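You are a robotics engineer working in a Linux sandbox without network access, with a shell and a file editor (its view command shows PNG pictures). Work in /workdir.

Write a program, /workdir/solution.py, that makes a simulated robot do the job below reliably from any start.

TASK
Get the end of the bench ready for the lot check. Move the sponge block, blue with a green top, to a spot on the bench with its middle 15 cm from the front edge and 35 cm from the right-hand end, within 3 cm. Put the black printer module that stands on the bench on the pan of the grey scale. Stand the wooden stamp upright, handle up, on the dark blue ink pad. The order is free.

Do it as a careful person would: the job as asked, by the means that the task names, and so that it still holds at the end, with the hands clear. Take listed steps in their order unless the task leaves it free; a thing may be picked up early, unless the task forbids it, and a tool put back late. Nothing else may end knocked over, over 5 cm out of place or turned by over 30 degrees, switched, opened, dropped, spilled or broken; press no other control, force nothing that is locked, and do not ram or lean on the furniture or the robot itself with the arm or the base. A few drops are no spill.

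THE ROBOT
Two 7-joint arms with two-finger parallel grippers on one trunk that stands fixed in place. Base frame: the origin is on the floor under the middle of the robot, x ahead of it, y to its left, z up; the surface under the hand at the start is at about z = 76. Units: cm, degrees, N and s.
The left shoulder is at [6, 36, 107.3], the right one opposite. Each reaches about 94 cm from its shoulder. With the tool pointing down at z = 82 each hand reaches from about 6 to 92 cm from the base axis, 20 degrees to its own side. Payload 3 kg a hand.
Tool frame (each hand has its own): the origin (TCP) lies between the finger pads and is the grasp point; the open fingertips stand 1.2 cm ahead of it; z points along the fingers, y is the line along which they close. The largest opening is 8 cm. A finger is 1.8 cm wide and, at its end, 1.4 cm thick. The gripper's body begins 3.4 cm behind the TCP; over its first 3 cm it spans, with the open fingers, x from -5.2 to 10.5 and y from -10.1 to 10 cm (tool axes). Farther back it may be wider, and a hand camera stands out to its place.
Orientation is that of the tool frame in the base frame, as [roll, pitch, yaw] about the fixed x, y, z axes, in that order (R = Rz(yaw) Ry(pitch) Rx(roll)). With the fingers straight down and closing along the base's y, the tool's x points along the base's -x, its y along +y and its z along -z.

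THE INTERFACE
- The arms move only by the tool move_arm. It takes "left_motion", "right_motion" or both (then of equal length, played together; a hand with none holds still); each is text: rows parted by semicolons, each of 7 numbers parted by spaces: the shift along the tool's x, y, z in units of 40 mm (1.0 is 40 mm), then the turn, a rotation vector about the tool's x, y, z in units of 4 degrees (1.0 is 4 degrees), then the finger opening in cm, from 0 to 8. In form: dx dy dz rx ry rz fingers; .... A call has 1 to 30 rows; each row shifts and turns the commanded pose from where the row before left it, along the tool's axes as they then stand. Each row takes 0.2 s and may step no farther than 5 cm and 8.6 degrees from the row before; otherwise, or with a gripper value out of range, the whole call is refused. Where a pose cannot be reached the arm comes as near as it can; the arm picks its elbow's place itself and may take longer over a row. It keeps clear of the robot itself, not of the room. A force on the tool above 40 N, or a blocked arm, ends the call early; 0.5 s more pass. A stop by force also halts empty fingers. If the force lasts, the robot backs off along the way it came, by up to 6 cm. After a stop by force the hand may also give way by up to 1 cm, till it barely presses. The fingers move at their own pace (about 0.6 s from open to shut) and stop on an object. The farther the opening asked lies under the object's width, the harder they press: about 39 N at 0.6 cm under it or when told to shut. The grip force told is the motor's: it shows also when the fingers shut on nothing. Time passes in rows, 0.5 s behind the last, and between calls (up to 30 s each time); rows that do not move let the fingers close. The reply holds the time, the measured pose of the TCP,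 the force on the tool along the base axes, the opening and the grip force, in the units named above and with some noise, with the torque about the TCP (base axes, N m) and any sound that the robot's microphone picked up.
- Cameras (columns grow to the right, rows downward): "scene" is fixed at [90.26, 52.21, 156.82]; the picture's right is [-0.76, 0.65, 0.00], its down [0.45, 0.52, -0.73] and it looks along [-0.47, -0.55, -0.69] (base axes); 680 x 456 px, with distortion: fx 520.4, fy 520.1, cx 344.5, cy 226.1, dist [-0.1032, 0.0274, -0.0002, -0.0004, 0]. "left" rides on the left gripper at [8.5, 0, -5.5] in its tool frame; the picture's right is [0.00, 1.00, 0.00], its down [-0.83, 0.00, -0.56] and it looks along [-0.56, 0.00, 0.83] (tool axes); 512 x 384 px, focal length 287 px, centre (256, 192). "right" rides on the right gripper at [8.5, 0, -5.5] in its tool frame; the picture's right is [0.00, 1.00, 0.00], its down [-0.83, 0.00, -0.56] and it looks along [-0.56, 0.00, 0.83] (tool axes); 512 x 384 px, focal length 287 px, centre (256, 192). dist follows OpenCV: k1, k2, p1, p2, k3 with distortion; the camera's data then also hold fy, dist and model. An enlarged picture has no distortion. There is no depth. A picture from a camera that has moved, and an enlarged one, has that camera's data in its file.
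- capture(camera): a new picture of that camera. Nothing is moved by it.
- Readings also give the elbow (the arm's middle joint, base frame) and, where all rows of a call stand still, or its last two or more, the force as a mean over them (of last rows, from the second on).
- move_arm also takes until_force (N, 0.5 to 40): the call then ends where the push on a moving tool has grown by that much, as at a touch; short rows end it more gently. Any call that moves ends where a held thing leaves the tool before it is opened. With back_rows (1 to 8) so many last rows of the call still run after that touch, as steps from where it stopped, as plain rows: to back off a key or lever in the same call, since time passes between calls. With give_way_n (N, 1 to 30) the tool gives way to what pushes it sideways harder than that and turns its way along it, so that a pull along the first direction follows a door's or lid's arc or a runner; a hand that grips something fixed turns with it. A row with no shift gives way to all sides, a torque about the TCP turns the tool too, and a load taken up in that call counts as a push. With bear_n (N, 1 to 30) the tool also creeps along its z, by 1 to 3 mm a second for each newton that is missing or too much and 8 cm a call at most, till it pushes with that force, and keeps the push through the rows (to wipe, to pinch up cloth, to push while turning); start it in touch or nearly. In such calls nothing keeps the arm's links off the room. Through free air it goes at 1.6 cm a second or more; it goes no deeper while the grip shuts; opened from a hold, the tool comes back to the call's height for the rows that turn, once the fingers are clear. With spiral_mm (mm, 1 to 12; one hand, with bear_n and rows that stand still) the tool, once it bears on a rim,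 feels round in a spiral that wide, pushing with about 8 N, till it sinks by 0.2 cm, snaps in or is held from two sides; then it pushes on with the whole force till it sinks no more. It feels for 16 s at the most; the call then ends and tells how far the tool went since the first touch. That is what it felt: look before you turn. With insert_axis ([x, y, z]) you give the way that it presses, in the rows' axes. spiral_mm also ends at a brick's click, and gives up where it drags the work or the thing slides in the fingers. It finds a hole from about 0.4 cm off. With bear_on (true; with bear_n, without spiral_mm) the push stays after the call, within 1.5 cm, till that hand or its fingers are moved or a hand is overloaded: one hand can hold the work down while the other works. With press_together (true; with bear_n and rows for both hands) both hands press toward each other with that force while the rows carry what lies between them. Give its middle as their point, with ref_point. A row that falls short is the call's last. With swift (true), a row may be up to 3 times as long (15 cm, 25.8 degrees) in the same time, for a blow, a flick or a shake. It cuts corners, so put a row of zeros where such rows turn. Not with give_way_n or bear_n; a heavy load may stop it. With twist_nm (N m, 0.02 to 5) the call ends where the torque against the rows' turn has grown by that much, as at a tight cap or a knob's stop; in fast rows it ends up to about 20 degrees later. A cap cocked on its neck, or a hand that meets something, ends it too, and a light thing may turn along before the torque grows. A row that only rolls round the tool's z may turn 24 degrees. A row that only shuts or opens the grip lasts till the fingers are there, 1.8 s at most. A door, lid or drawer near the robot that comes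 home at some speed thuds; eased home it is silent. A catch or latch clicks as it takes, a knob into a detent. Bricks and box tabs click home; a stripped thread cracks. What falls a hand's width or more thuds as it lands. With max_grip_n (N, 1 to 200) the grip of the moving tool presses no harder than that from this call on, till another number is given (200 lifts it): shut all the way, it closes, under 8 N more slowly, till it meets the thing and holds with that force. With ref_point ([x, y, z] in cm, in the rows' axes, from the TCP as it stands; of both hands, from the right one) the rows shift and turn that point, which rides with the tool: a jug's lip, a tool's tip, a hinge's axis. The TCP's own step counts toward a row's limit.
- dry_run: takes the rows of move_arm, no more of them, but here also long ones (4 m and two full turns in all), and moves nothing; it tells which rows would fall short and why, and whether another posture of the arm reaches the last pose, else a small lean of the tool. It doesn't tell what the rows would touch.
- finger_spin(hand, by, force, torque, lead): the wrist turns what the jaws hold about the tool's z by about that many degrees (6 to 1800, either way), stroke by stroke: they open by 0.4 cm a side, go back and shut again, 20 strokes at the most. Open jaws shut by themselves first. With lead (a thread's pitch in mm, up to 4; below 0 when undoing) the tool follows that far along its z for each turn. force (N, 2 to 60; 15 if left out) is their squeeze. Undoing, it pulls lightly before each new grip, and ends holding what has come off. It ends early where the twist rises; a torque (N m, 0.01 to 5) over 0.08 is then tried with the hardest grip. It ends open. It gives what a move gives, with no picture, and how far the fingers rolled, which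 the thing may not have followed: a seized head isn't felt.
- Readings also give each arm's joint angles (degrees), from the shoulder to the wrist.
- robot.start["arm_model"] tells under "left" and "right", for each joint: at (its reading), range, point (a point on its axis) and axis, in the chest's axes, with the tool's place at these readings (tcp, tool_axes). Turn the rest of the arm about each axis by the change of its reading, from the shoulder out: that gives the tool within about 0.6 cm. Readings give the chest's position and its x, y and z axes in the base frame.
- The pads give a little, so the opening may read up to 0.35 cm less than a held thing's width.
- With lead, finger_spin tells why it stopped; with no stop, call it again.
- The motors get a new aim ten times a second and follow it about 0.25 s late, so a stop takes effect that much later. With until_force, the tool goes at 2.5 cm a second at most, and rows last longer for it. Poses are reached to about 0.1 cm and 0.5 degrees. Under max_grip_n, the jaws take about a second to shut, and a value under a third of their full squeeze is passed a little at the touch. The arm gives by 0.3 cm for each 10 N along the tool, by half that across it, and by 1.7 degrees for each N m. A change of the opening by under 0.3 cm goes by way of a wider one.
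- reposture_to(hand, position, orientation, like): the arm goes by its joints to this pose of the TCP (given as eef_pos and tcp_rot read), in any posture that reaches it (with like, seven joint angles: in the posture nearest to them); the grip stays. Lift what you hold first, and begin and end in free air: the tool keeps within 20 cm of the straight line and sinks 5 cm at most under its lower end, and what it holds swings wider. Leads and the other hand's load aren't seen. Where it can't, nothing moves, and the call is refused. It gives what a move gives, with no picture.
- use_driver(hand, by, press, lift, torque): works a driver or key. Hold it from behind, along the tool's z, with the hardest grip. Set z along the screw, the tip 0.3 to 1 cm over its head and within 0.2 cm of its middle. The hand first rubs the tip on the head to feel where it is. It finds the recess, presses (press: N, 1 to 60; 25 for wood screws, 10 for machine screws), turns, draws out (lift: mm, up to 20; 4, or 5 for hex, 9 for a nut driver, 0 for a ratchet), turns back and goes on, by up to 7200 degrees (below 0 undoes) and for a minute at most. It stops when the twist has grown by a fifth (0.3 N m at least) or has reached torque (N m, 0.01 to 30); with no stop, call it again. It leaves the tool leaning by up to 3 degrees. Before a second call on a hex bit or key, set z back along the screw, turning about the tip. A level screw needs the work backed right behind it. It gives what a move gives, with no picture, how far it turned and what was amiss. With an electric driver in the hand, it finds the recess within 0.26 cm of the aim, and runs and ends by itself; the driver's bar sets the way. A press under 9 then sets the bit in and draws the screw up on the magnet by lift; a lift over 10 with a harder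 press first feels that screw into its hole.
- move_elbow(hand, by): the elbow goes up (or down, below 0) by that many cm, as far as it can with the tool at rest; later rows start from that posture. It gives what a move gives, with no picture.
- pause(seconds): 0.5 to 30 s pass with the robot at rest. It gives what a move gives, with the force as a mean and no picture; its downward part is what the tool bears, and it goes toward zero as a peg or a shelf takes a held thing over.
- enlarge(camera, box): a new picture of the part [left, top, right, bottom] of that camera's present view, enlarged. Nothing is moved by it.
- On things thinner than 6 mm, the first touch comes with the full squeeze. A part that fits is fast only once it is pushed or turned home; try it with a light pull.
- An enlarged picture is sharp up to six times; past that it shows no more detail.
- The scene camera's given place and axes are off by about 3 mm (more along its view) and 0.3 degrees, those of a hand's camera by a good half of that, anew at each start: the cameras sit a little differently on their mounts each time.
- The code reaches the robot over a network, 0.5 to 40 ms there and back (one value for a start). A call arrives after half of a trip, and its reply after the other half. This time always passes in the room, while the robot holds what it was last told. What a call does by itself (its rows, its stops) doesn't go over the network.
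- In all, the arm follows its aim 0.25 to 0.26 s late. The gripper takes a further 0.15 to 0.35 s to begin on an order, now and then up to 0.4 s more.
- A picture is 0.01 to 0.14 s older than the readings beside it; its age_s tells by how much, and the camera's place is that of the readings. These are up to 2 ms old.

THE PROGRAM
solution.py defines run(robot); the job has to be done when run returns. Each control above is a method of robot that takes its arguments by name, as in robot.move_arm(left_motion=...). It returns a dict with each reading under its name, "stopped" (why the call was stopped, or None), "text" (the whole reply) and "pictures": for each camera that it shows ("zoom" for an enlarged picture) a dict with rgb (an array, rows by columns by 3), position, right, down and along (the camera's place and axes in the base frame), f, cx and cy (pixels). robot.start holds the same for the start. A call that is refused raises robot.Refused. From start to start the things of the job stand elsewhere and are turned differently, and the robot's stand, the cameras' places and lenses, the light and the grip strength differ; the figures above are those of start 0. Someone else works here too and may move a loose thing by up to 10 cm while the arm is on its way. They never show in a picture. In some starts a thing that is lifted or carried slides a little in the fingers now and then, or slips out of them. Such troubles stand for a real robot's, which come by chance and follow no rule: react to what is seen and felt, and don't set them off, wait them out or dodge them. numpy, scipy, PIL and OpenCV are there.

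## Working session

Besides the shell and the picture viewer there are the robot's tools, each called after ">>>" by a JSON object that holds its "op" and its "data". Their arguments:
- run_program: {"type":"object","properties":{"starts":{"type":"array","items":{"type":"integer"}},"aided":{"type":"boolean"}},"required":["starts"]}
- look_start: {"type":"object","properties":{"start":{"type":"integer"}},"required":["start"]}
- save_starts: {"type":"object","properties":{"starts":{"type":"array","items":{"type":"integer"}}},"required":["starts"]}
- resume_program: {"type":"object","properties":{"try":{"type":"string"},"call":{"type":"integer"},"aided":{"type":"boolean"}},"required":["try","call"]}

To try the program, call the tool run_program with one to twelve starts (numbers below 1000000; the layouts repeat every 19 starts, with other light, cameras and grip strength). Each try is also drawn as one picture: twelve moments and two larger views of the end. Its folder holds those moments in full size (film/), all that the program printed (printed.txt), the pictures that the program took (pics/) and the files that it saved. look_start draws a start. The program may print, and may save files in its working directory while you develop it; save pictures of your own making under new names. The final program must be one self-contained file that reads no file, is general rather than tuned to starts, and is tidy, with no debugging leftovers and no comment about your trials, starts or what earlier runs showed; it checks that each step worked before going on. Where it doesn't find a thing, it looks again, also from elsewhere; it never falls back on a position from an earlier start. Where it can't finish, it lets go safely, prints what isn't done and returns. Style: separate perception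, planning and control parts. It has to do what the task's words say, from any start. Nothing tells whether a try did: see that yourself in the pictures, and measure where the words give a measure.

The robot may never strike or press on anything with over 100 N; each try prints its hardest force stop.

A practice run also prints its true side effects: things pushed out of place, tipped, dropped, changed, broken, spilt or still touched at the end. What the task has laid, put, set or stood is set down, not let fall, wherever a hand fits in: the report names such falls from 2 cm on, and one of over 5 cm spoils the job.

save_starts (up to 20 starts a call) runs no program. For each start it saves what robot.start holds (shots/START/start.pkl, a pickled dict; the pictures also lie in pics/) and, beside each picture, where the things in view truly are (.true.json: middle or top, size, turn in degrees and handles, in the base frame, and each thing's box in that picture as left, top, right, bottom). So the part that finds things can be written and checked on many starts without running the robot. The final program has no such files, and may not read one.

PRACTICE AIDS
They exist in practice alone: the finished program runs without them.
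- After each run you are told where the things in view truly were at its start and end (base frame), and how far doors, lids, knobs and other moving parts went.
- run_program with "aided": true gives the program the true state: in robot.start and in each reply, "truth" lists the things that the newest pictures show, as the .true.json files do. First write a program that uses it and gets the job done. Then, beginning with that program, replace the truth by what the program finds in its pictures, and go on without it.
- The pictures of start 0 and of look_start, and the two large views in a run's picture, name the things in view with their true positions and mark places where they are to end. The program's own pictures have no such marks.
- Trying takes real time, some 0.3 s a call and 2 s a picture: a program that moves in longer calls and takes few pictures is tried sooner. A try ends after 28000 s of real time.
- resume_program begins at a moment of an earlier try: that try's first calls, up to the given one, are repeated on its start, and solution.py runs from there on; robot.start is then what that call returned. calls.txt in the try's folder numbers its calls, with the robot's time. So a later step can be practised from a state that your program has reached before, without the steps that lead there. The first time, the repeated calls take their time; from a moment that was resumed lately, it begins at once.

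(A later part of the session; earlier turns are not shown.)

View /workdir/dev/m_scene0.png

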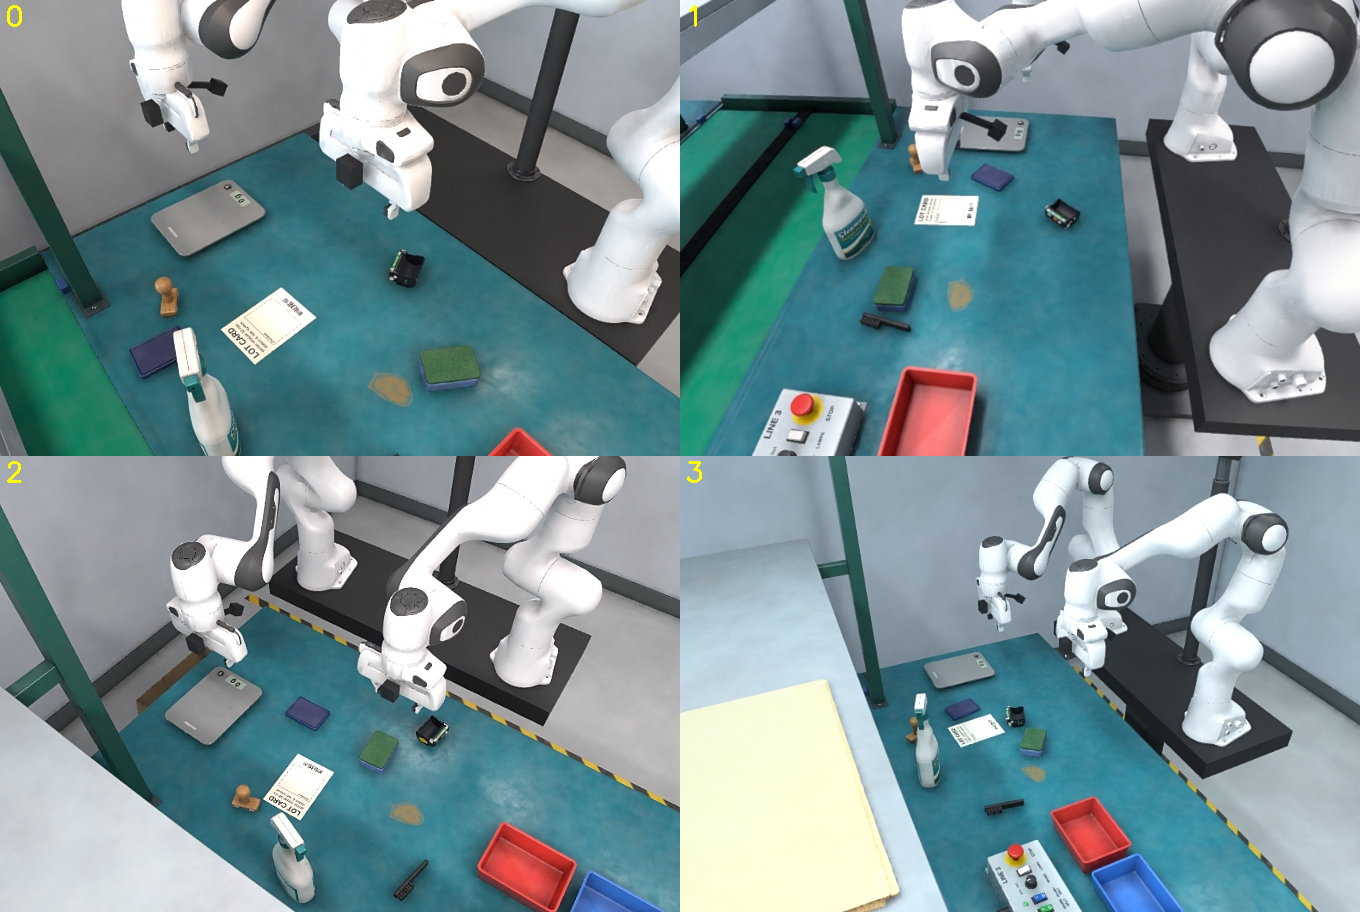

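View /workdir/dev/m_scene1.png

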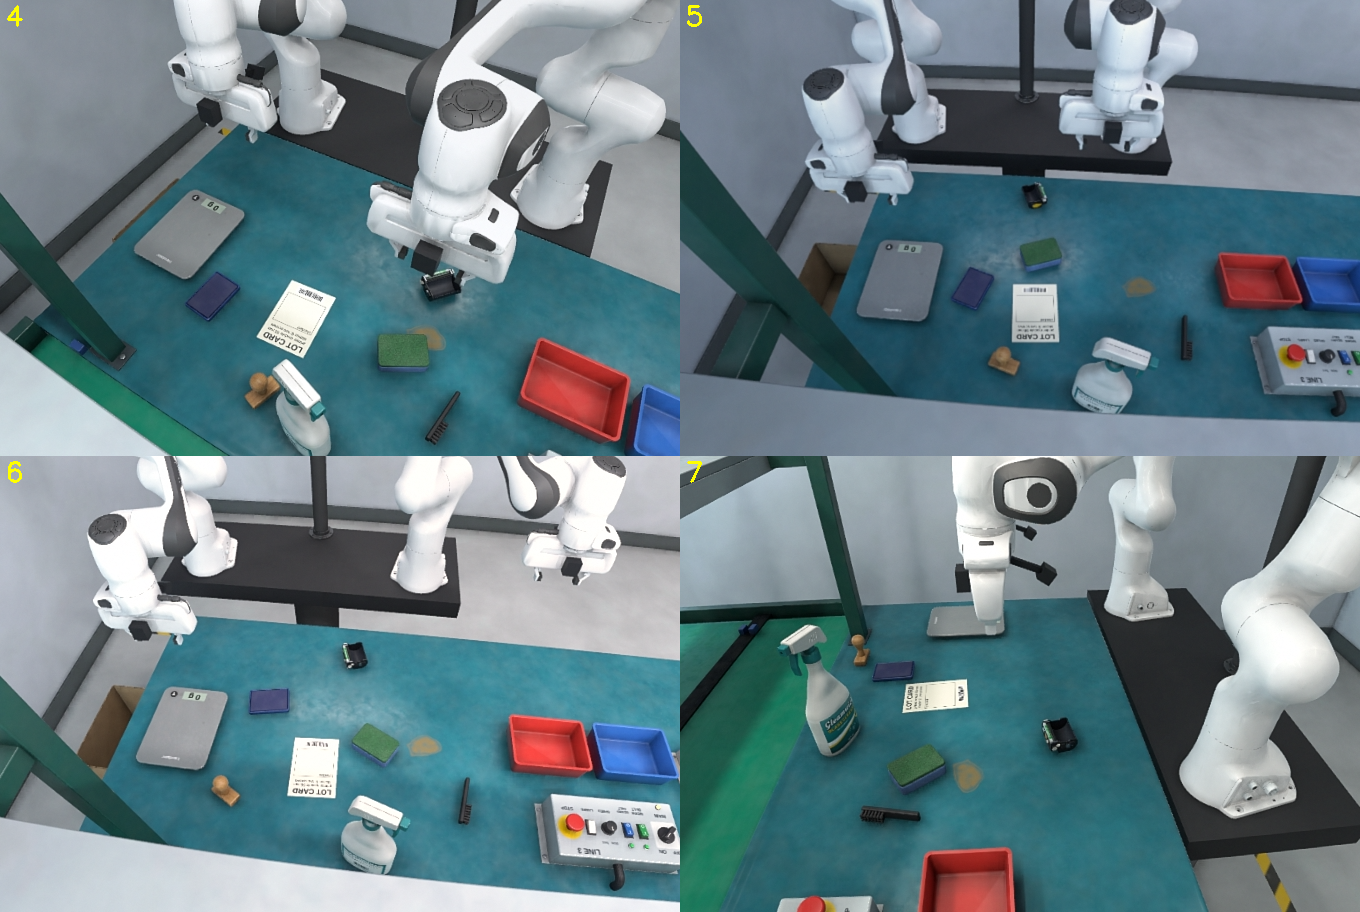

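View /workdir/dev/m_scene2.png

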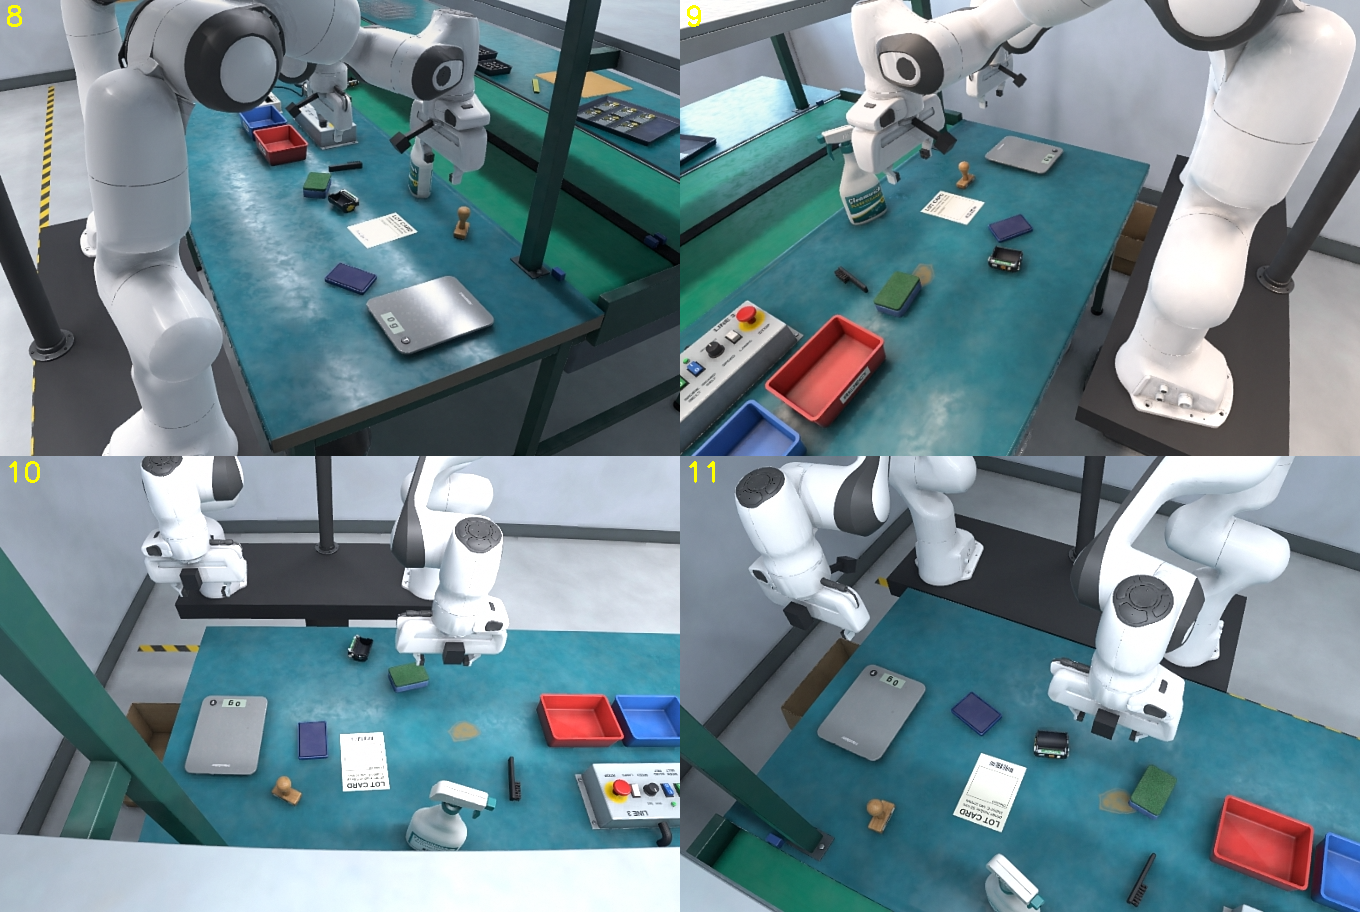

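View /workdir/dev/m_scene3.png

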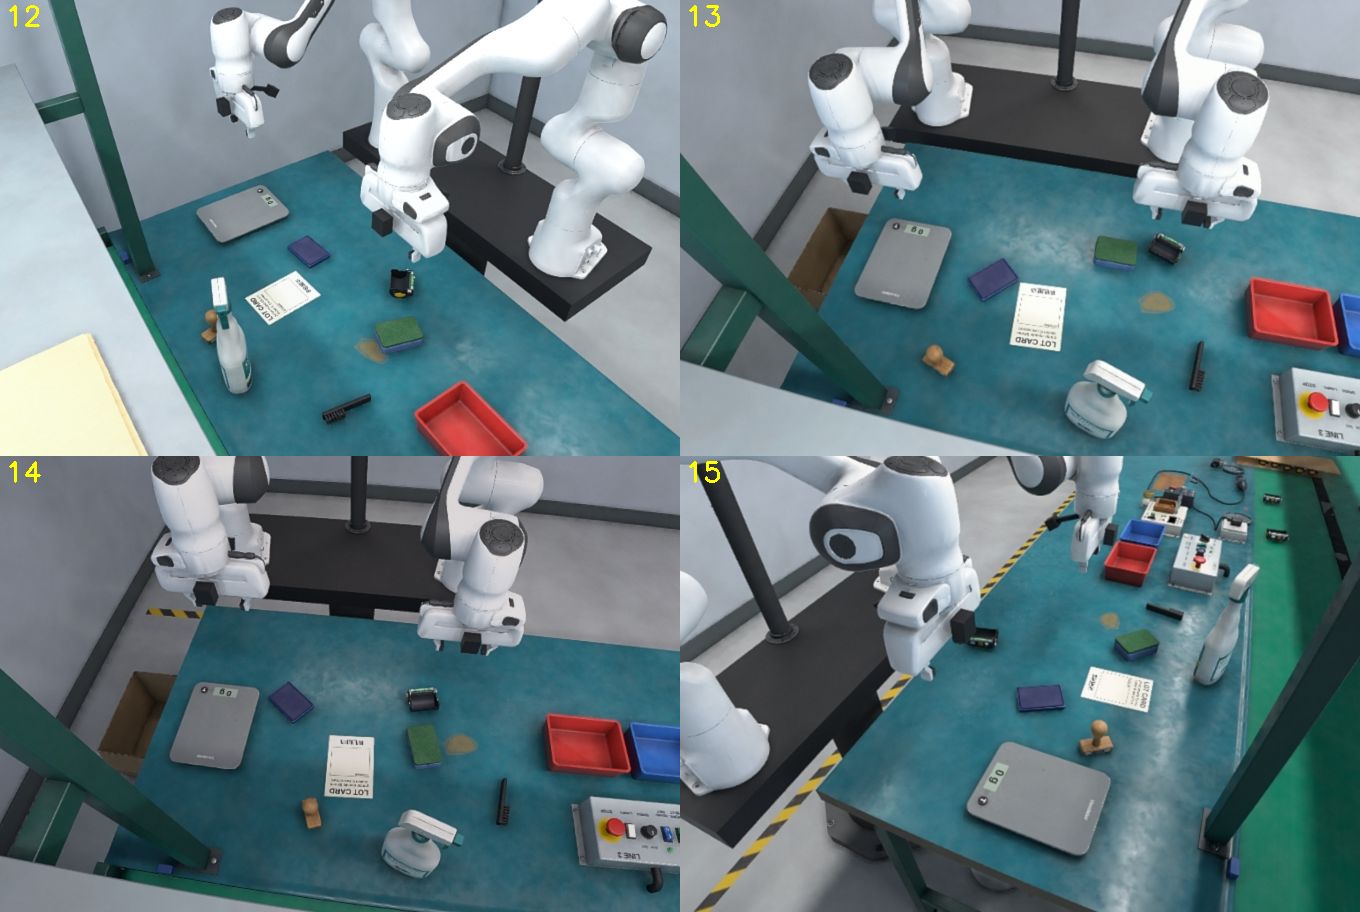

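View /workdir/dev/m_scene4.png

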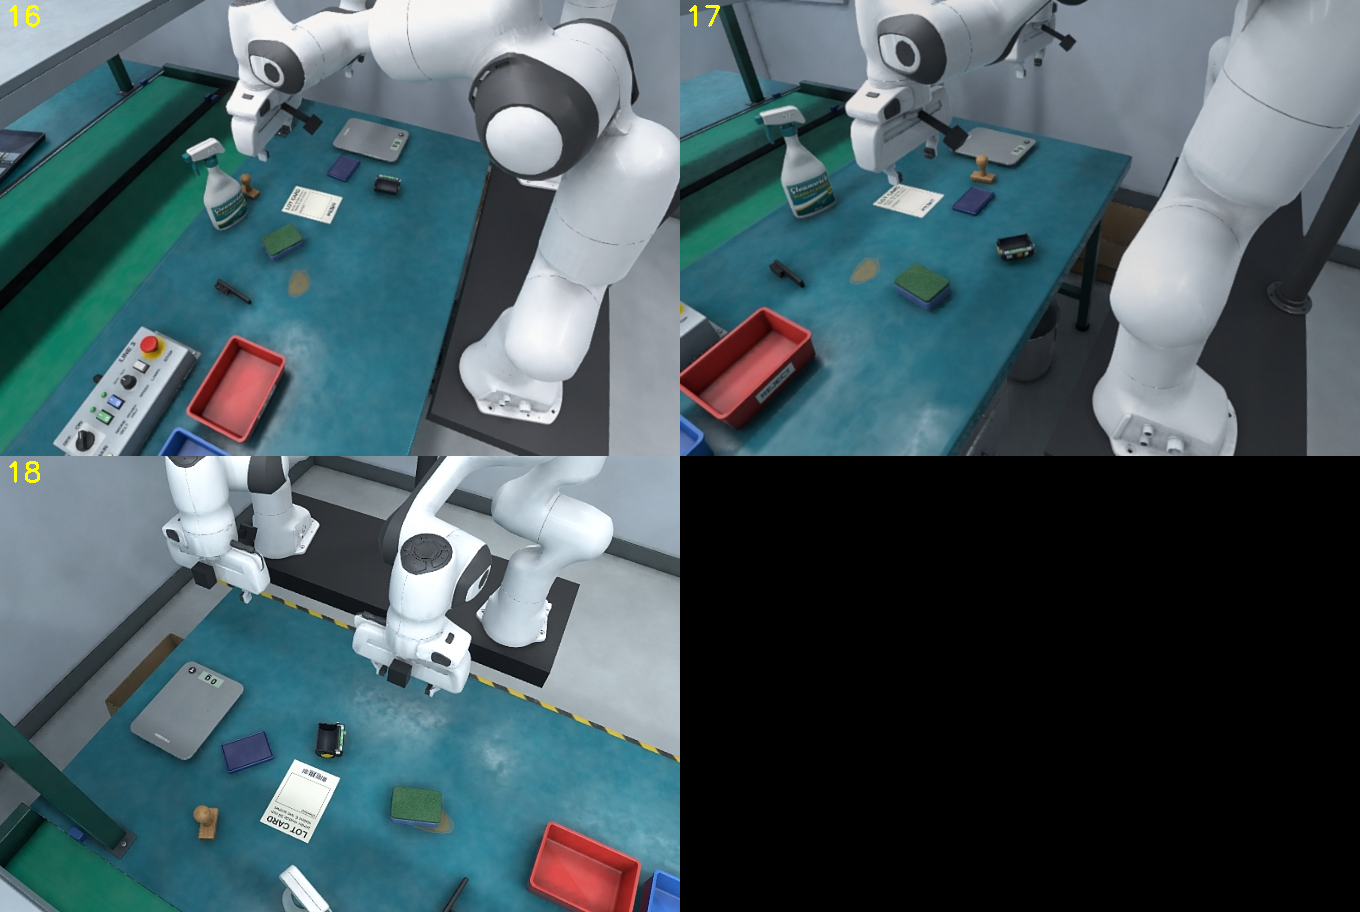

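View /workdir/dev/m_right.jpg

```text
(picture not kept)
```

>>> {"op": "look_start", "data": {"start": 6}}

```text
t: 0.0
left_eef_pos: [35.33, 66.04, 101.92]
left_tcp_rot: [-180.0, 0.0, 180.0]
left_force: [0.2, -0.8, -0.1]
left_torque: [0.0, -0.02, 0.0]
left_gripper_width: 8.0
left_finger_force: 0.1
left_joint angles: [-46.2, -18.3, 0.5, 146.5, 0.2, 51.8, -45.9]
left_elbow: [4.58, 34.61, 139.98]
right_eef_pos: [61.46, -24.02, 97.04]
right_tcp_rot: [-180.0, 0.0, -180.0]
right_force: [-0.7, 0.1, 0.0]
right_torque: [-0.03, -0.03, 0.0]
right_gripper_width: 7.99
right_finger_force: 0.1
right_joint angles: [7.6, 10.2, 4.7, 121.3, -1.1, 48.6, 13.0]
right_elbow: [19.41, -33.46, 136.8]
chest position: [-0.03, -0.01, 107.29]
chest axes: [[1.0, -0.0002, 0.0], [0.0002, 1.0, 0.0], [0.0, 0.0, 1.0]]
pictures: runs/002_start6/pics/000_scene.png, runs/002_start6/pics/000_right.png, runs/002_start6/pics/000_left.png
```

```bash
cd /workdir; cat > dev/ortho.py <<'E'
import pickle, numpy as np, cv2, sys, json
def project(c,P):
    d=P-c['position']
    z=d@c['along']; x=d@c['right']/z; y=d@c['down']/z
    if 'dist' in c and c['dist'] is not None:
        k1,k2,p1,p2,k3=c['dist']; r2=x*x+y*y
        s=1+k1*r2+k2*r2*r2+k3*r2**3
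        x,y=x*s+2*p1*x*y+p2*(r2+2*x*x), y*s+p1*(r2+2*y*y)+2*p2*x*y
    u=c['cx']+c['f']*x; v=c['cy']+c.get('fy',c['f'])*y
    u=np.where(z>1,u,-1e3)
    return u,v
def ortho(c,z=76,x0=10,x1=110,y0=-60,y1=80,res=5):
    X,Y=np.meshgrid(np.arange(x1,x0,-1/res),np.arange(y1,y0,-1/res),indexing='ij')
    u,v=project(c,np.stack([X,Y,np.full_like(X,z)],-1))
    return cv2.remap(c['rgb'],u.astype('f4'),v.astype('f4'),cv2.INTER_LINEAR)
if __name__=='__main__':
    ims=[]
    for s in [0,6,8,15]:
        d=pickle.load(open(f'shots/{s}/start.pkl','rb'))
        im=np.ascontiguousarray(ortho(d['pictures']['scene'])[:,:,::-1])
        for x in range(10,111,10):
            cv2.line(im,(0,(110-x)*5),(700,(110-x)*5),(0,255,255),1); cv2.putText(im,str(x),(2,(110-x)*5-2),0,0.4,(0,255,255))
        for y in range(-60,81,10):
            cv2.line(im,((80-y)*5,0),((80-y)*5,500),(0,255,255),1); cv2.putText(im,str(y),((80-y)*5+2,12),0,0.4,(0,255,255))
        ims.append(im)
    cv2.imwrite('dev/o.png',np.vstack([np.hstack(ims[:2]),np.hstack(ims[2:])]))
E
python3 dev/ortho.py
```

```text
(no output)
```

View /workdir/dev/o.png

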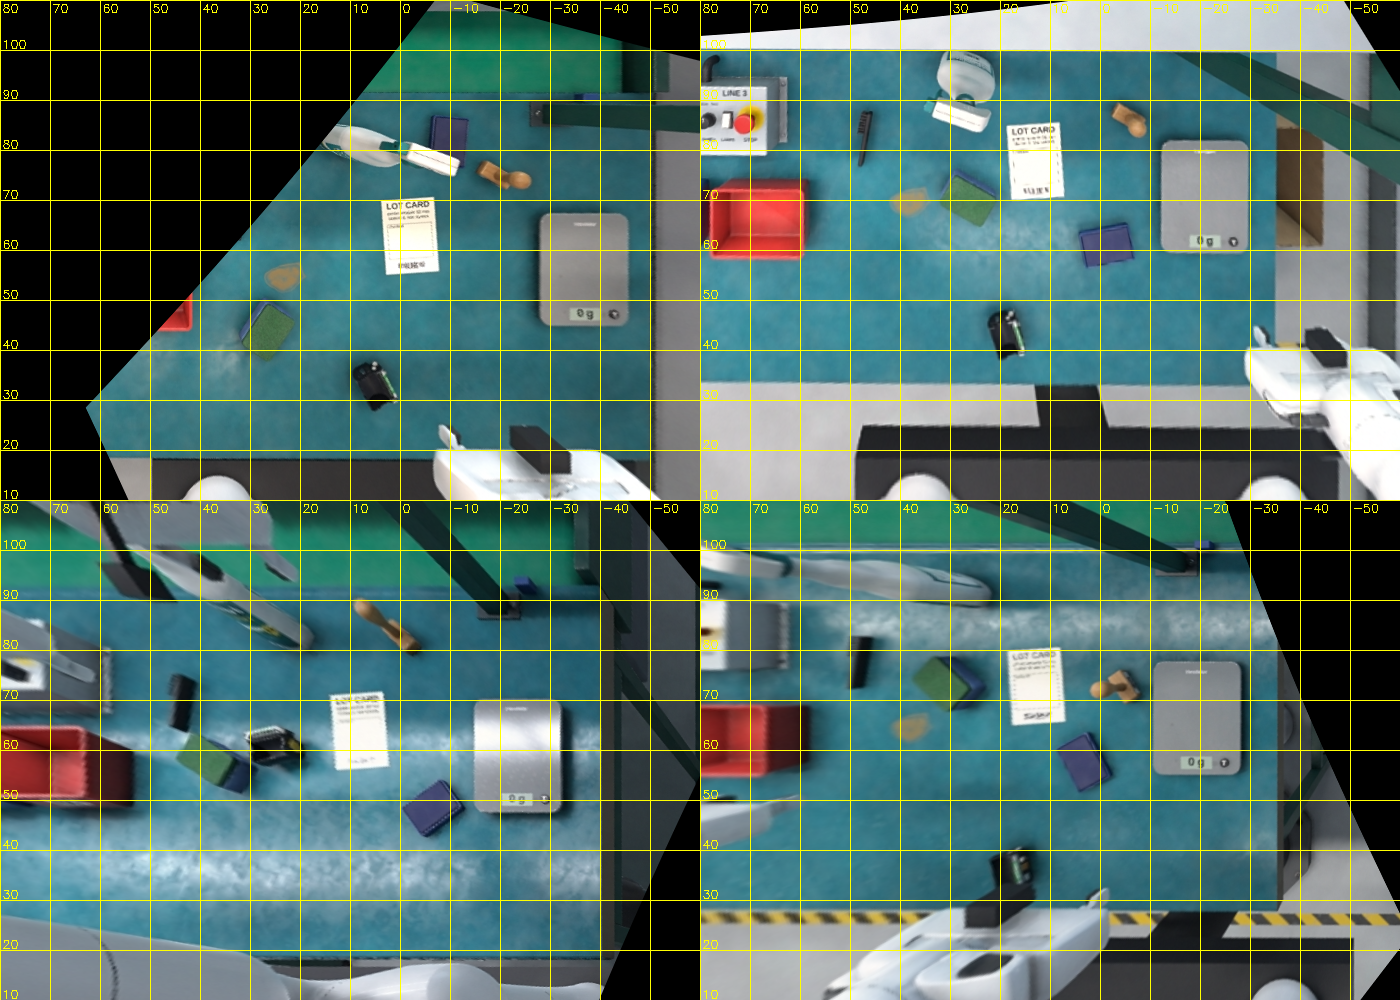

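View /workdir/runs/002_start6/pics/000_scene.png

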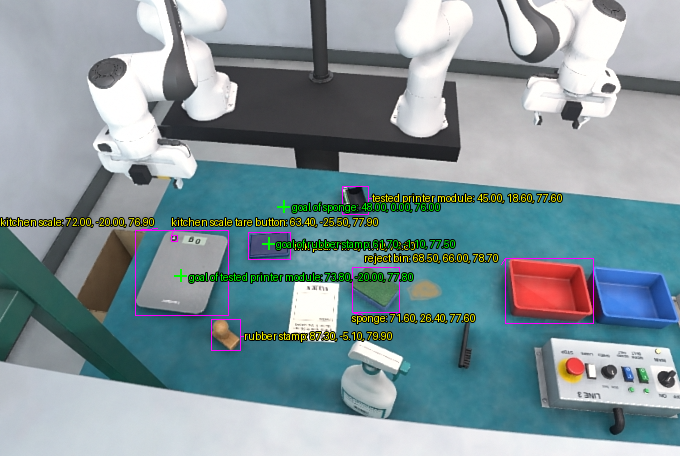

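```bash
cd /workdir; cat > dev/base.py <<'E'
import numpy as np, pickle, time
from scipy.spatial.transform import Rotation as Rot
def pose(r,h):
    return np.array(r[h+'_eef_pos'],float), Rot.from_euler('xyz',r[h+'_tcp_rot'],degrees=True).as_matrix()
def rows_to(p,R,p1,R1,grip,step=4.5,turn=8.0):
    rv=Rot.from_matrix(R.T@R1).as_rotvec()
    n=int(max(1,np.ceil(np.linalg.norm(p1-p)/step),np.ceil(np.degrees(np.linalg.norm(rv))/turn)))
    rows=[];Rk=R
    for k in range(n):
        d=Rk.T@(p1-p)/n
        rows.append(list(d/4)+list(np.degrees(rv)/n/4)+[grip])
        Rk=Rk@Rot.from_rotvec(rv/n).as_matrix()
    return rows
def txt(rows): return '; '.join(' '.join('%.4f'%v for v in r) for r in rows)
DOWN=np.diag([-1.,1,-1])
def ori(yaw=0,tilt=0,spin=0):
    return Rot.from_euler('ZY',[yaw,-tilt],degrees=True).as_matrix()@DOWN@Rot.from_euler('z',spin,degrees=True).as_matrix()
class B:
    def __init__(s,robot): s.robot=robot; s.r=robot.start; s.n=0
    def go(s,h,p1,R1,grip=8,**kw):
        p,R=pose(s.r,h); rows=rows_to(p,R,np.array(p1,float),R1,grip)
        for i in range(0,len(rows),30):
            s.r=s.robot.move_arm(**{h+'_motion':txt(rows[i:i+30])},**kw)
        p,R=pose(s.r,h)
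        print('go',h,np.round(p1,1),'err',np.round(p-p1,2),round(np.degrees(Rot.from_matrix(R.T@R1).magnitude()),2),s.r['stopped'],s.r[h+'_joint angles'],list(s.r.get('pictures',{})))
        return s.r
E
cat > dev/e1.py <<'E'
def run(robot):
    b=B(robot); T={t['name']:t for t in robot.start['truth']}
    print(robot.start['truth'])
    r=b.go('left',[55,30,115],ori(0,0)); print(r['text'])
    r=b.go('right',[50,-15,115],ori(0,-20))
    t=time.time(); c=robot.capture(camera='right'); print(c['text'], time.time()-t, list(c))
    c=robot.capture(camera='left')
    r=b.go('right',[40,-15,115],ori(0,-34))
    c=robot.capture(camera='right')
    z=robot.enlarge(camera='right',box=[128,96,384,288]); print(z['text'],{k:(v.shape if k=='rgb' else v) for k,v in z['pictures']['zoom'].items()})
    r=b.go('left',[55,25,95],ori(0,30))
    c=robot.capture(camera='left')
    z=robot.enlarge(camera='left',box=[128,96,384,384])
    r=b.go('left',[55,25,110],ori(0,45))
    c=robot.capture(camera='left')
    c=robot.capture(camera='scene')
    p,R=pose(b.r,'left')
    for tgt,o in [([90.8,4,82.3],ori(-20,50)),([90.8,4,82.3],ori(-20,0)),([90,4.3,82.3],ori(-20,45,180)),([88,4.3,82.3],ori(-20,45,170))]:
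        rv=Rot.from_matrix(R.T@o).as_rotvec()
        d=robot.dry_run(left_motion=txt([list(R.T@(np.array(tgt)-p)/4)+list(np.degrees(rv)/4)+[8]])); print(d)
E
cat dev/base.py dev/e1.py > solution.py
```

```text
(no output)
```

>>> {"op": "run_program", "data": {"starts": [16], "aided": true}}

```text
start 16: the program ran to its end; ended at 7 s after 17 calls; force stops 0; side effects: none; picture: runs/003_start16/film.png
truly, at the start (base frame, cm): sponge middle [63.7, 24.4, 77.6]; packing end top [55.0, 20.0, 76.0], turned -90.0 degrees; tested printer module middle [45.1, -5.8, 77.6], turned -173.0 degrees; kitchen scale pan top [58.8, -25.0, 77.8], turned -90.0 degrees; rubber stamp middle [82.1, 11.5, 79.9], turned -12.0 degrees; ink pad middle [60.3, -8.9, 76.6], turned -95.0 degrees; spray bottle trigger middle [83.3, 25.4, 98.5], turned to -0.0 degrees (shut 0.0, open 20.0); kitchen scale middle [57.0, -25.0, 76.9], turned -90.0 degrees; spray bottle middle [82.0, 22.0, 89.5], turned -110.0 degrees; lot card middle [63.0, 8.0, 76.0], turned -86.0 degrees; anti-static brush middle [67.9, 42.3, 77.0], turned -10.0 degrees
truly, at the end (base frame, cm): sponge middle [63.7, 24.4, 77.6]; packing end top [55.0, 20.0, 76.0], turned -90.0 degrees; tested printer module middle [45.1, -5.8, 77.6], turned -173.0 degrees; kitchen scale pan top [58.8, -25.0, 77.8], turned -90.0 degrees; rubber stamp middle [82.1, 11.5, 79.9], turned -12.0 degrees; ink pad middle [60.3, -8.9, 76.6], turned -95.0 degrees; spray bottle trigger middle [83.3, 25.4, 98.5], turned to -0.0 degrees (shut 0.0, open 20.0); spray bottle middle [82.0, 22.0, 89.5], turned -110.0 degrees; lot card middle [63.0, 8.0, 76.0], turned -86.0 degrees; anti-static brush middle [67.9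, 42.3, 77.0], turned -10.0 degrees; kitchen scale tare button middle [48.4, -30.5, 77.9], slid to -0.0 (shut 0.0, open 0.2); kitchen scale middle [57.0, -25.0, 76.9], turned -90.0 degrees
truly, parts that move: spray bottle trigger turns from 0 (shut) to 20 (open) degrees: -0 at the start, -0 to -0 on the way, -0 at the end; kitchen scale tare button slides from 0 (shut) to 2 (open) mm: -0 at the start, -0 to -0 on the way, -0 at the end; emergency stop button slides from 0 (shut) to 7 (open) mm: 0 at the start, 0 to 0 on the way, 0 at the end
 'foot_top_z': [76.0, 78.0]}, {'name': 'kitchen scale tare button', 'centre': [48.4, -30.5, 77.9], 'handles': [[48.4, -30.5, 78.1]], 'moves': 'slides', 'axis': [0.0, 0.0, -1.0], 'now': -0.0, 'shut_open': [0.0, 0.2]}, {'name': 'kitchen scale', 'centre': [57.0, -25.0, 76.9], 'size': [17.0, 22.0, 1.8], 'yaw': -90.0, 'tilt': 0, 'foot_top_z': [76.0, 77.8]}], 'pictures': {}}
{'stopped': None, 'text': 'left hand would fall short: row 1 (row 1: joint 7 at its end (1 is at the shoulder); short by 6.2 cm and 23.0 degrees; another posture of the arm reaches the last pose)', 'left hand would fall short': 'row 1 (row 1: joint 7 at its end (1 is at the shoulder); short by 6.2 cm and 23.0 degrees; another posture of the arm reaches the last pose)', 'truth': [{'name': 'sponge', 'centre': [63.7, 24.4, 77.6], 'corners': [[68.7, 26.5, 76.3], [63.6, 29.8, 76.3], [58.8, 22.3, 78.9], [63.8, 19.0, 76.3]], 'top_z': 79.2}, {'name': 'packing end', 'top': [55.0, 20.0, 76.0], 'size': [60.0, 56.0], 'yaw': -90.0}, {'name': 'tested printer module', 'centre': [45.1, -5.8, 77.6], 'size': [7.1, 6.0, 3.2], 'yaw': -173.0, 'tilt': 0, 'foot_top_z': [76.0, 79.2]}, {'name': 'kitchen scale pan', 'top': [58.8, -25.0, 77.8], 'size': [14.6, 14.0], 'yaw': -90.0}, {'name': 'rubber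 stamp', 'centre': [82.1, 11.5, 79.9], 'size': [6.2, 3.2, 7.8], 'yaw': -12.0, 'tilt': 0, 'foot_top_z': [76.0, 83.8], 'handles': [[82.1, 11.5, 82.1]]}, {'name': 'ink pad', 'centre': [60.3, -8.9, 76.6], 'size': [10.0, 7.0, 1.2], 'yaw': -95.0, 'tilt': 0, 'foot_top_z': [76.0, 77.2]}, {'name': 'spray bottle trigger', 'centre': [83.3, 25.4, 98.5], 'handles': [[83.5, 26.1, 98.0]], 'moves': 'turns', 'axis': [-0.94, 0.34, 0.0], 'pivot': [83.1, 25.0, 100.8], 'now': -0.0, 'shut_open': [0.0, 20.0]}, {'name': 'spray bottle', 'centre': [82.0, 22.0, 89.5], 'size': [11.1, 5.8, 27.0], 'yaw': -110.0, 'tilt': 0, 'foot_top_z': [76.0, 103.0]}, {'name': 'lot card', 'centre': [63.0, 8.0, 76.0], 'size': [10.5, 14.8, 0.1], 'yaw': -86.0, 'tilt': 0, 'foot_top_z': [76.0, 76.1]}, {'name': 'anti-static brush', 'centre': [67.9, 42.3, 77.0], 'size': [10.5, 2.0, 2.1], 'yaw': -10.0, 'tilt': 90, 'foot_top_z': [76.0, 78.0]}, {'name': 'kitchen scale tare button', 'centre': [48.4, -30.5, 77.9], 'handles': [[48.4, -30.5, 78.1]], 'moves': 'slides', 'axis': [0.0, 0.0, -1.0], 'now': -0.0, 'shut_open': [0.0, 0.2]}, {'name': 'kitchen scale', 'centre': [57.0, -25.0, 76.9], 'size': [17.0, 22.0, 1.8], 'yaw': -90.0, 'tilt': 0, 'foot_top_z': [76.0, 77.8]}], 'pictures': {}}
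```

```bash
cd /workdir; ls -R runs/003_start16 | head -60; cut -c1-420 runs/003_start16/printed.txt; cat runs/003_start16/calls.txt | cut -c1-200
```

```text
runs/003_start16:
calls.txt
film
film.png
pics
printed.txt
solution.py

runs/003_start16/film:
00_0s.png
01_0s.png
02_6s.png
03_6s.png
04_6s.png
05_6s.png
06_7s.png
07_7s.png
08_7s.png
09_7s.png
10_7s.png
11_7s.png

runs/003_start16/pics:
000_left.json
000_left.png
000_right.json
000_right.png
000_scene.json
000_scene.png
003_right.json
003_right.png
004_left.json
004_left.png
006_right.json
006_right.png
007_zoom.json
007_zoom.png
010_left.json
010_left.png
011_zoom.json
011_zoom.png
013_left.json
013_left.png
014_scene.json
014_scene.png
[{'name': 'sponge', 'centre': [63.7, 24.4, 77.6], 'corners': [[68.7, 26.5, 76.3], [63.6, 29.8, 76.3], [58.8, 22.3, 78.9], [63.8, 19.0, 76.3]], 'top_z': 79.2}, {'name': 'packing end', 'top': [55.0, 20.0, 76.0], 'size': [60.0, 56.0], 'yaw': -90.0}, {'name': 'tested printer module', 'centre': [45.1, -5.8, 77.6], 'size': [7.1, 6.0, 3.2], 'yaw': -173.0, 'tilt': 0, 'foot_top_z': [76.0, 79.2]}, {'name': 'kitchen scale pan',
go left [ 55  30 115] err [-0.11 -0.09 -0.16] 0.14 None [6.5, -12.3, 0.5, 120.8, 0.2, 71.3, 6.9] []
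t: 1.4
left_eef_pos: [54.89, 29.91, 114.84]
left_tcp_rot: [-179.9, 0.1, 180.0]
left_force: [0.1, -0.3, -0.2]
left_torque: [-0.01, -0.02, 0.02]
left_gripper_width: 8.02
left_finger_force: 0.0
left_joint angles: [6.5, -12.3, 0.5, 120.8, 0.2, 71.3, 6.9]
left_elbow: [7.01, 35.7, 140.03]
right_eef_pos: [63.05, -24.2, 103.05]
right_tcp_rot: [180.0, 0.0, -180.0]
right_force: [0.8, -0.3, 0.3]
right_torque: [0.02, 0.02, 0.01]
right_gripper_width: 7.99
right_finger_force: 0.0
right_joint angles: [7.1, 8.1, 4.8, 114.4, -0.8, 57.5, 12.3]
right_elbow: [18.35, -33.68, 137.25]
left joints allow a turn about the tool's z of: [220.0, -110.0]
chest position: [0.02, -0.02, 107.3]
chest axes: [[1.0, 0.0, -0.0003], [0.0, 1.0, 0.0002], [0.0003, -0.0002, 1.0]]
go right [ 50 -15 115] err [-0.01 -0.17 -0.03] 0.4 None [12.1, -1.5, 10.0, 106.4, 7.5, 93.4, 21.3] []
taken 0.8273255825042725 ['stopped', 'text', 'taken', 'truth', 'pictures']
go right [ 40 -15 115] err [0.01 0.17 0.03] 0.14 None [13.1, -8.5, 10.6, 114.9, 14.7, 105.0, 22.9] []
2.00 times; it has an f, cx and cy of its own {'position': array([ 36.05, -14.76, 124.36]), 'right': array([-4.e-04,  1.e+00, -4.e-04]), 'down': array([1.0e+00, 4.0e-04, 2.4e-03]), 'along': array([ 2.4e-03, -4.0e-04, -1.0e+00]), 'f': 574.4, 'cx': 256.0, 'cy': 192.0, 'age_s': 0.097, 'rgb': (384, 512, 3)}
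go left [55 25 95] err [ 0.2  -0.06  0.37] 0.26 None [-8.6, -1.3, 14.5, 149.1, -53.0, 3.6, 58.1] []
go left [ 55  25 110] err [ 0.02  0.49 -0.27] 0.57 None [0.0, -21.3, 7.5, 153.3, -37.5, 4.5, 44.2] []
{'stopped': None, 'text': 'every row is in reach', 'every row is in reach': '', 'truth': [{'name': 'sponge', 'centre': [63.7, 24.4, 77.6], 'corners': [[68.7, 26.5, 76.3], [63.6, 29.8, 76.3], [58.8, 22.3, 78.9], [63.8, 19.0, 76.3]], 'top_z': 79.2}, {'name': 'packing end', 'top': [55.0, 20.0, 76.0], 'size': [60.0, 56.0], 'yaw': -90.0}, {'name': 'tested printer module', 'centre': [45.1, -5.8, 77.6], 'size': [7.1, 6.0, 3
{'stopped': None, 'text': 'left hand would fall short: row 1 (row 1: the arm is stretched; short by 8.9 cm and 9.0 degrees; no clear posture reaches the last pose from here)', 'left hand would fall short': 'row 1 (row 1: the arm is stretched; short by 8.9 cm and 9.0 degrees; no clear posture reaches the last pose from here)', 'truth': [{'name': 'sponge', 'centre': [63.7, 24.4, 77.6], 'corners': [[68.7, 26.5, 76.3], [
{'stopped': None, 'text': 'left hand would fall short: row 1 (row 1: joint 7 at its end (1 is at the shoulder); short by 5.4 cm and 19.0 degrees; another posture of the arm reaches the last pose)', 'left hand would fall short': 'row 1 (row 1: joint 7 at its end (1 is at the shoulder); short by 5.4 cm and 19.0 degrees; another posture of the arm reaches the last pose)', 'truth': [{'name': 'sponge', 'centre': [63.7, 24
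{'stopped': None, 'text': 'left hand would fall short: row 1 (row 1: joint 7 at its end (1 is at the shoulder); short by 6.2 cm and 23.0 degrees; another posture of the arm reaches the last pose)', 'left hand would fall short': 'row 1 (row 1: joint 7 at its end (1 is at the shoulder); short by 6.2 cm and 23.0 degrees; another posture of the arm reaches the last pose)', 'truth': [{'name': 'sponge', 'centre': [63.7, 24
1 1.4 s move_arm
2 2.9 s move_arm
3 2.9 s capture
4 2.9 s capture
5 4.0 s move_arm
6 4.0 s capture
7 4.0 s enlarge
8 5.9 s move_arm
9 5.9 s capture
10 5.9 s enlarge
11 7.2 s move_arm
12 7.2 s capture
13 7.3 s capture
14 7.3 s dry_run
15 7.3 s dry_run
16 7.3 s dry_run
17 7.3 s dry_run
```

View /workdir/runs/003_start16/film.png

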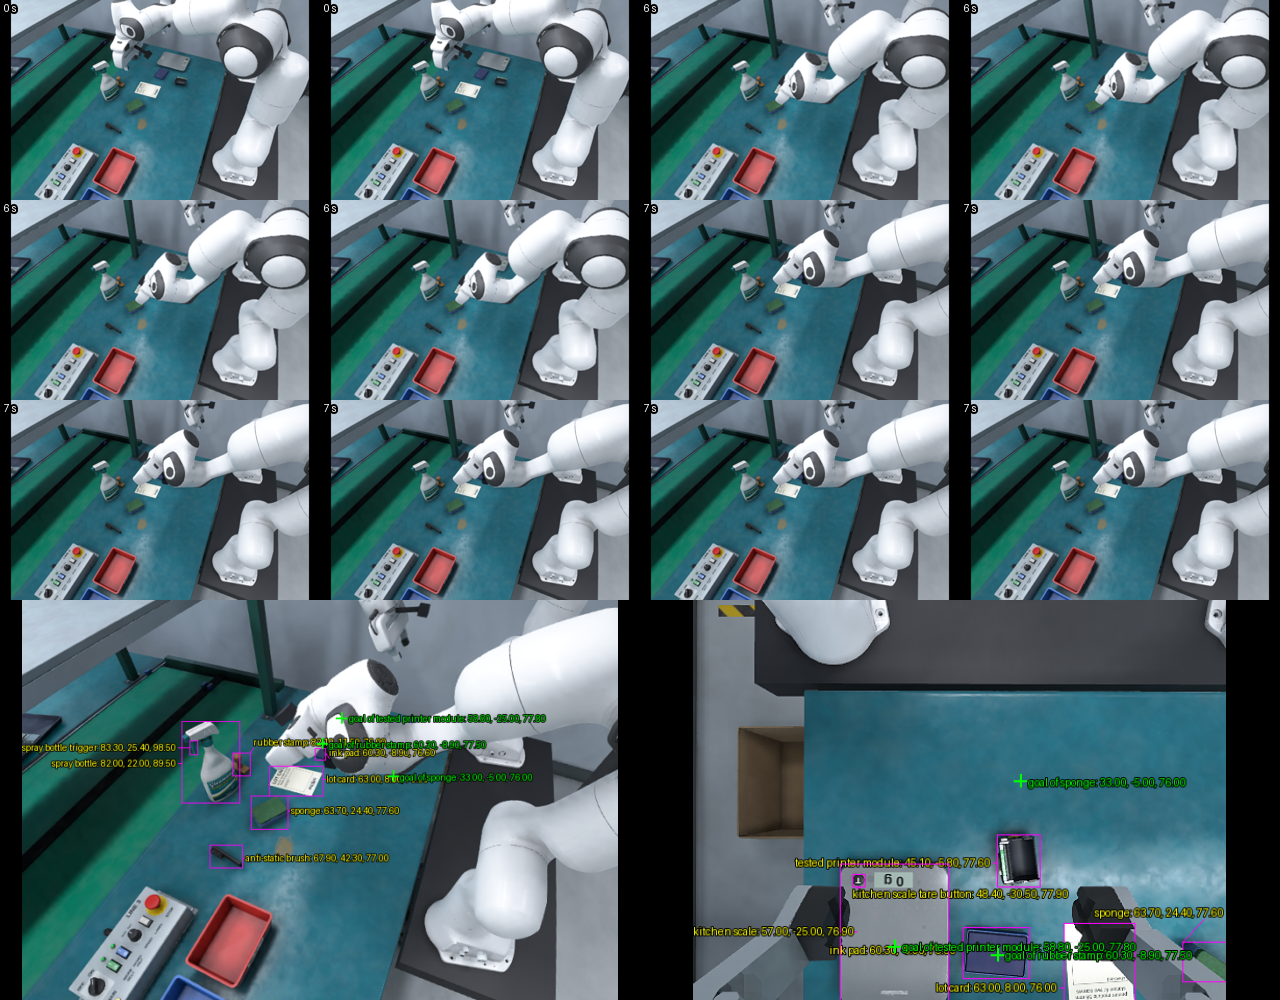

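```bash
cd /workdir; cat > dev/tile.py <<'E'
import sys,cv2,numpy as np
out=sys.argv[1]; cols=int(sys.argv[2]); W=int(sys.argv[3]); fs=sys.argv[4:]
H=W*3//4; ims=[]
for f in fs:
    im=cv2.imread(f); s=min(W/im.shape[1],H/im.shape[0]); im=cv2.resize(im,None,fx=s,fy=s,interpolation=cv2.INTER_AREA if s<1 else cv2.INTER_LINEAR)
    c=np.zeros((H,W,3),'u1'); c[:im.shape[0],:im.shape[1]]=im[:H,:W]
    p=f.split('/'); cv2.putText(c,(p[-3][-9:]+' ' if len(p)>2 else '')+p[-1][:-4],(3,14),0,0.45,(0,255,255),1); ims.append(c)
while len(ims)%cols: ims.append(np.zeros((H,W,3),'u1'))
cv2.imwrite(out,np.vstack([np.hstack(ims[i:i+cols]) for i in range(0,len(ims),cols)]))
E
python3 dev/tile.py dev/t.png 3 512 runs/003_start16/pics/0{03,04,06,07,10,11,13,14}*.png
```

```text
(no output)
```

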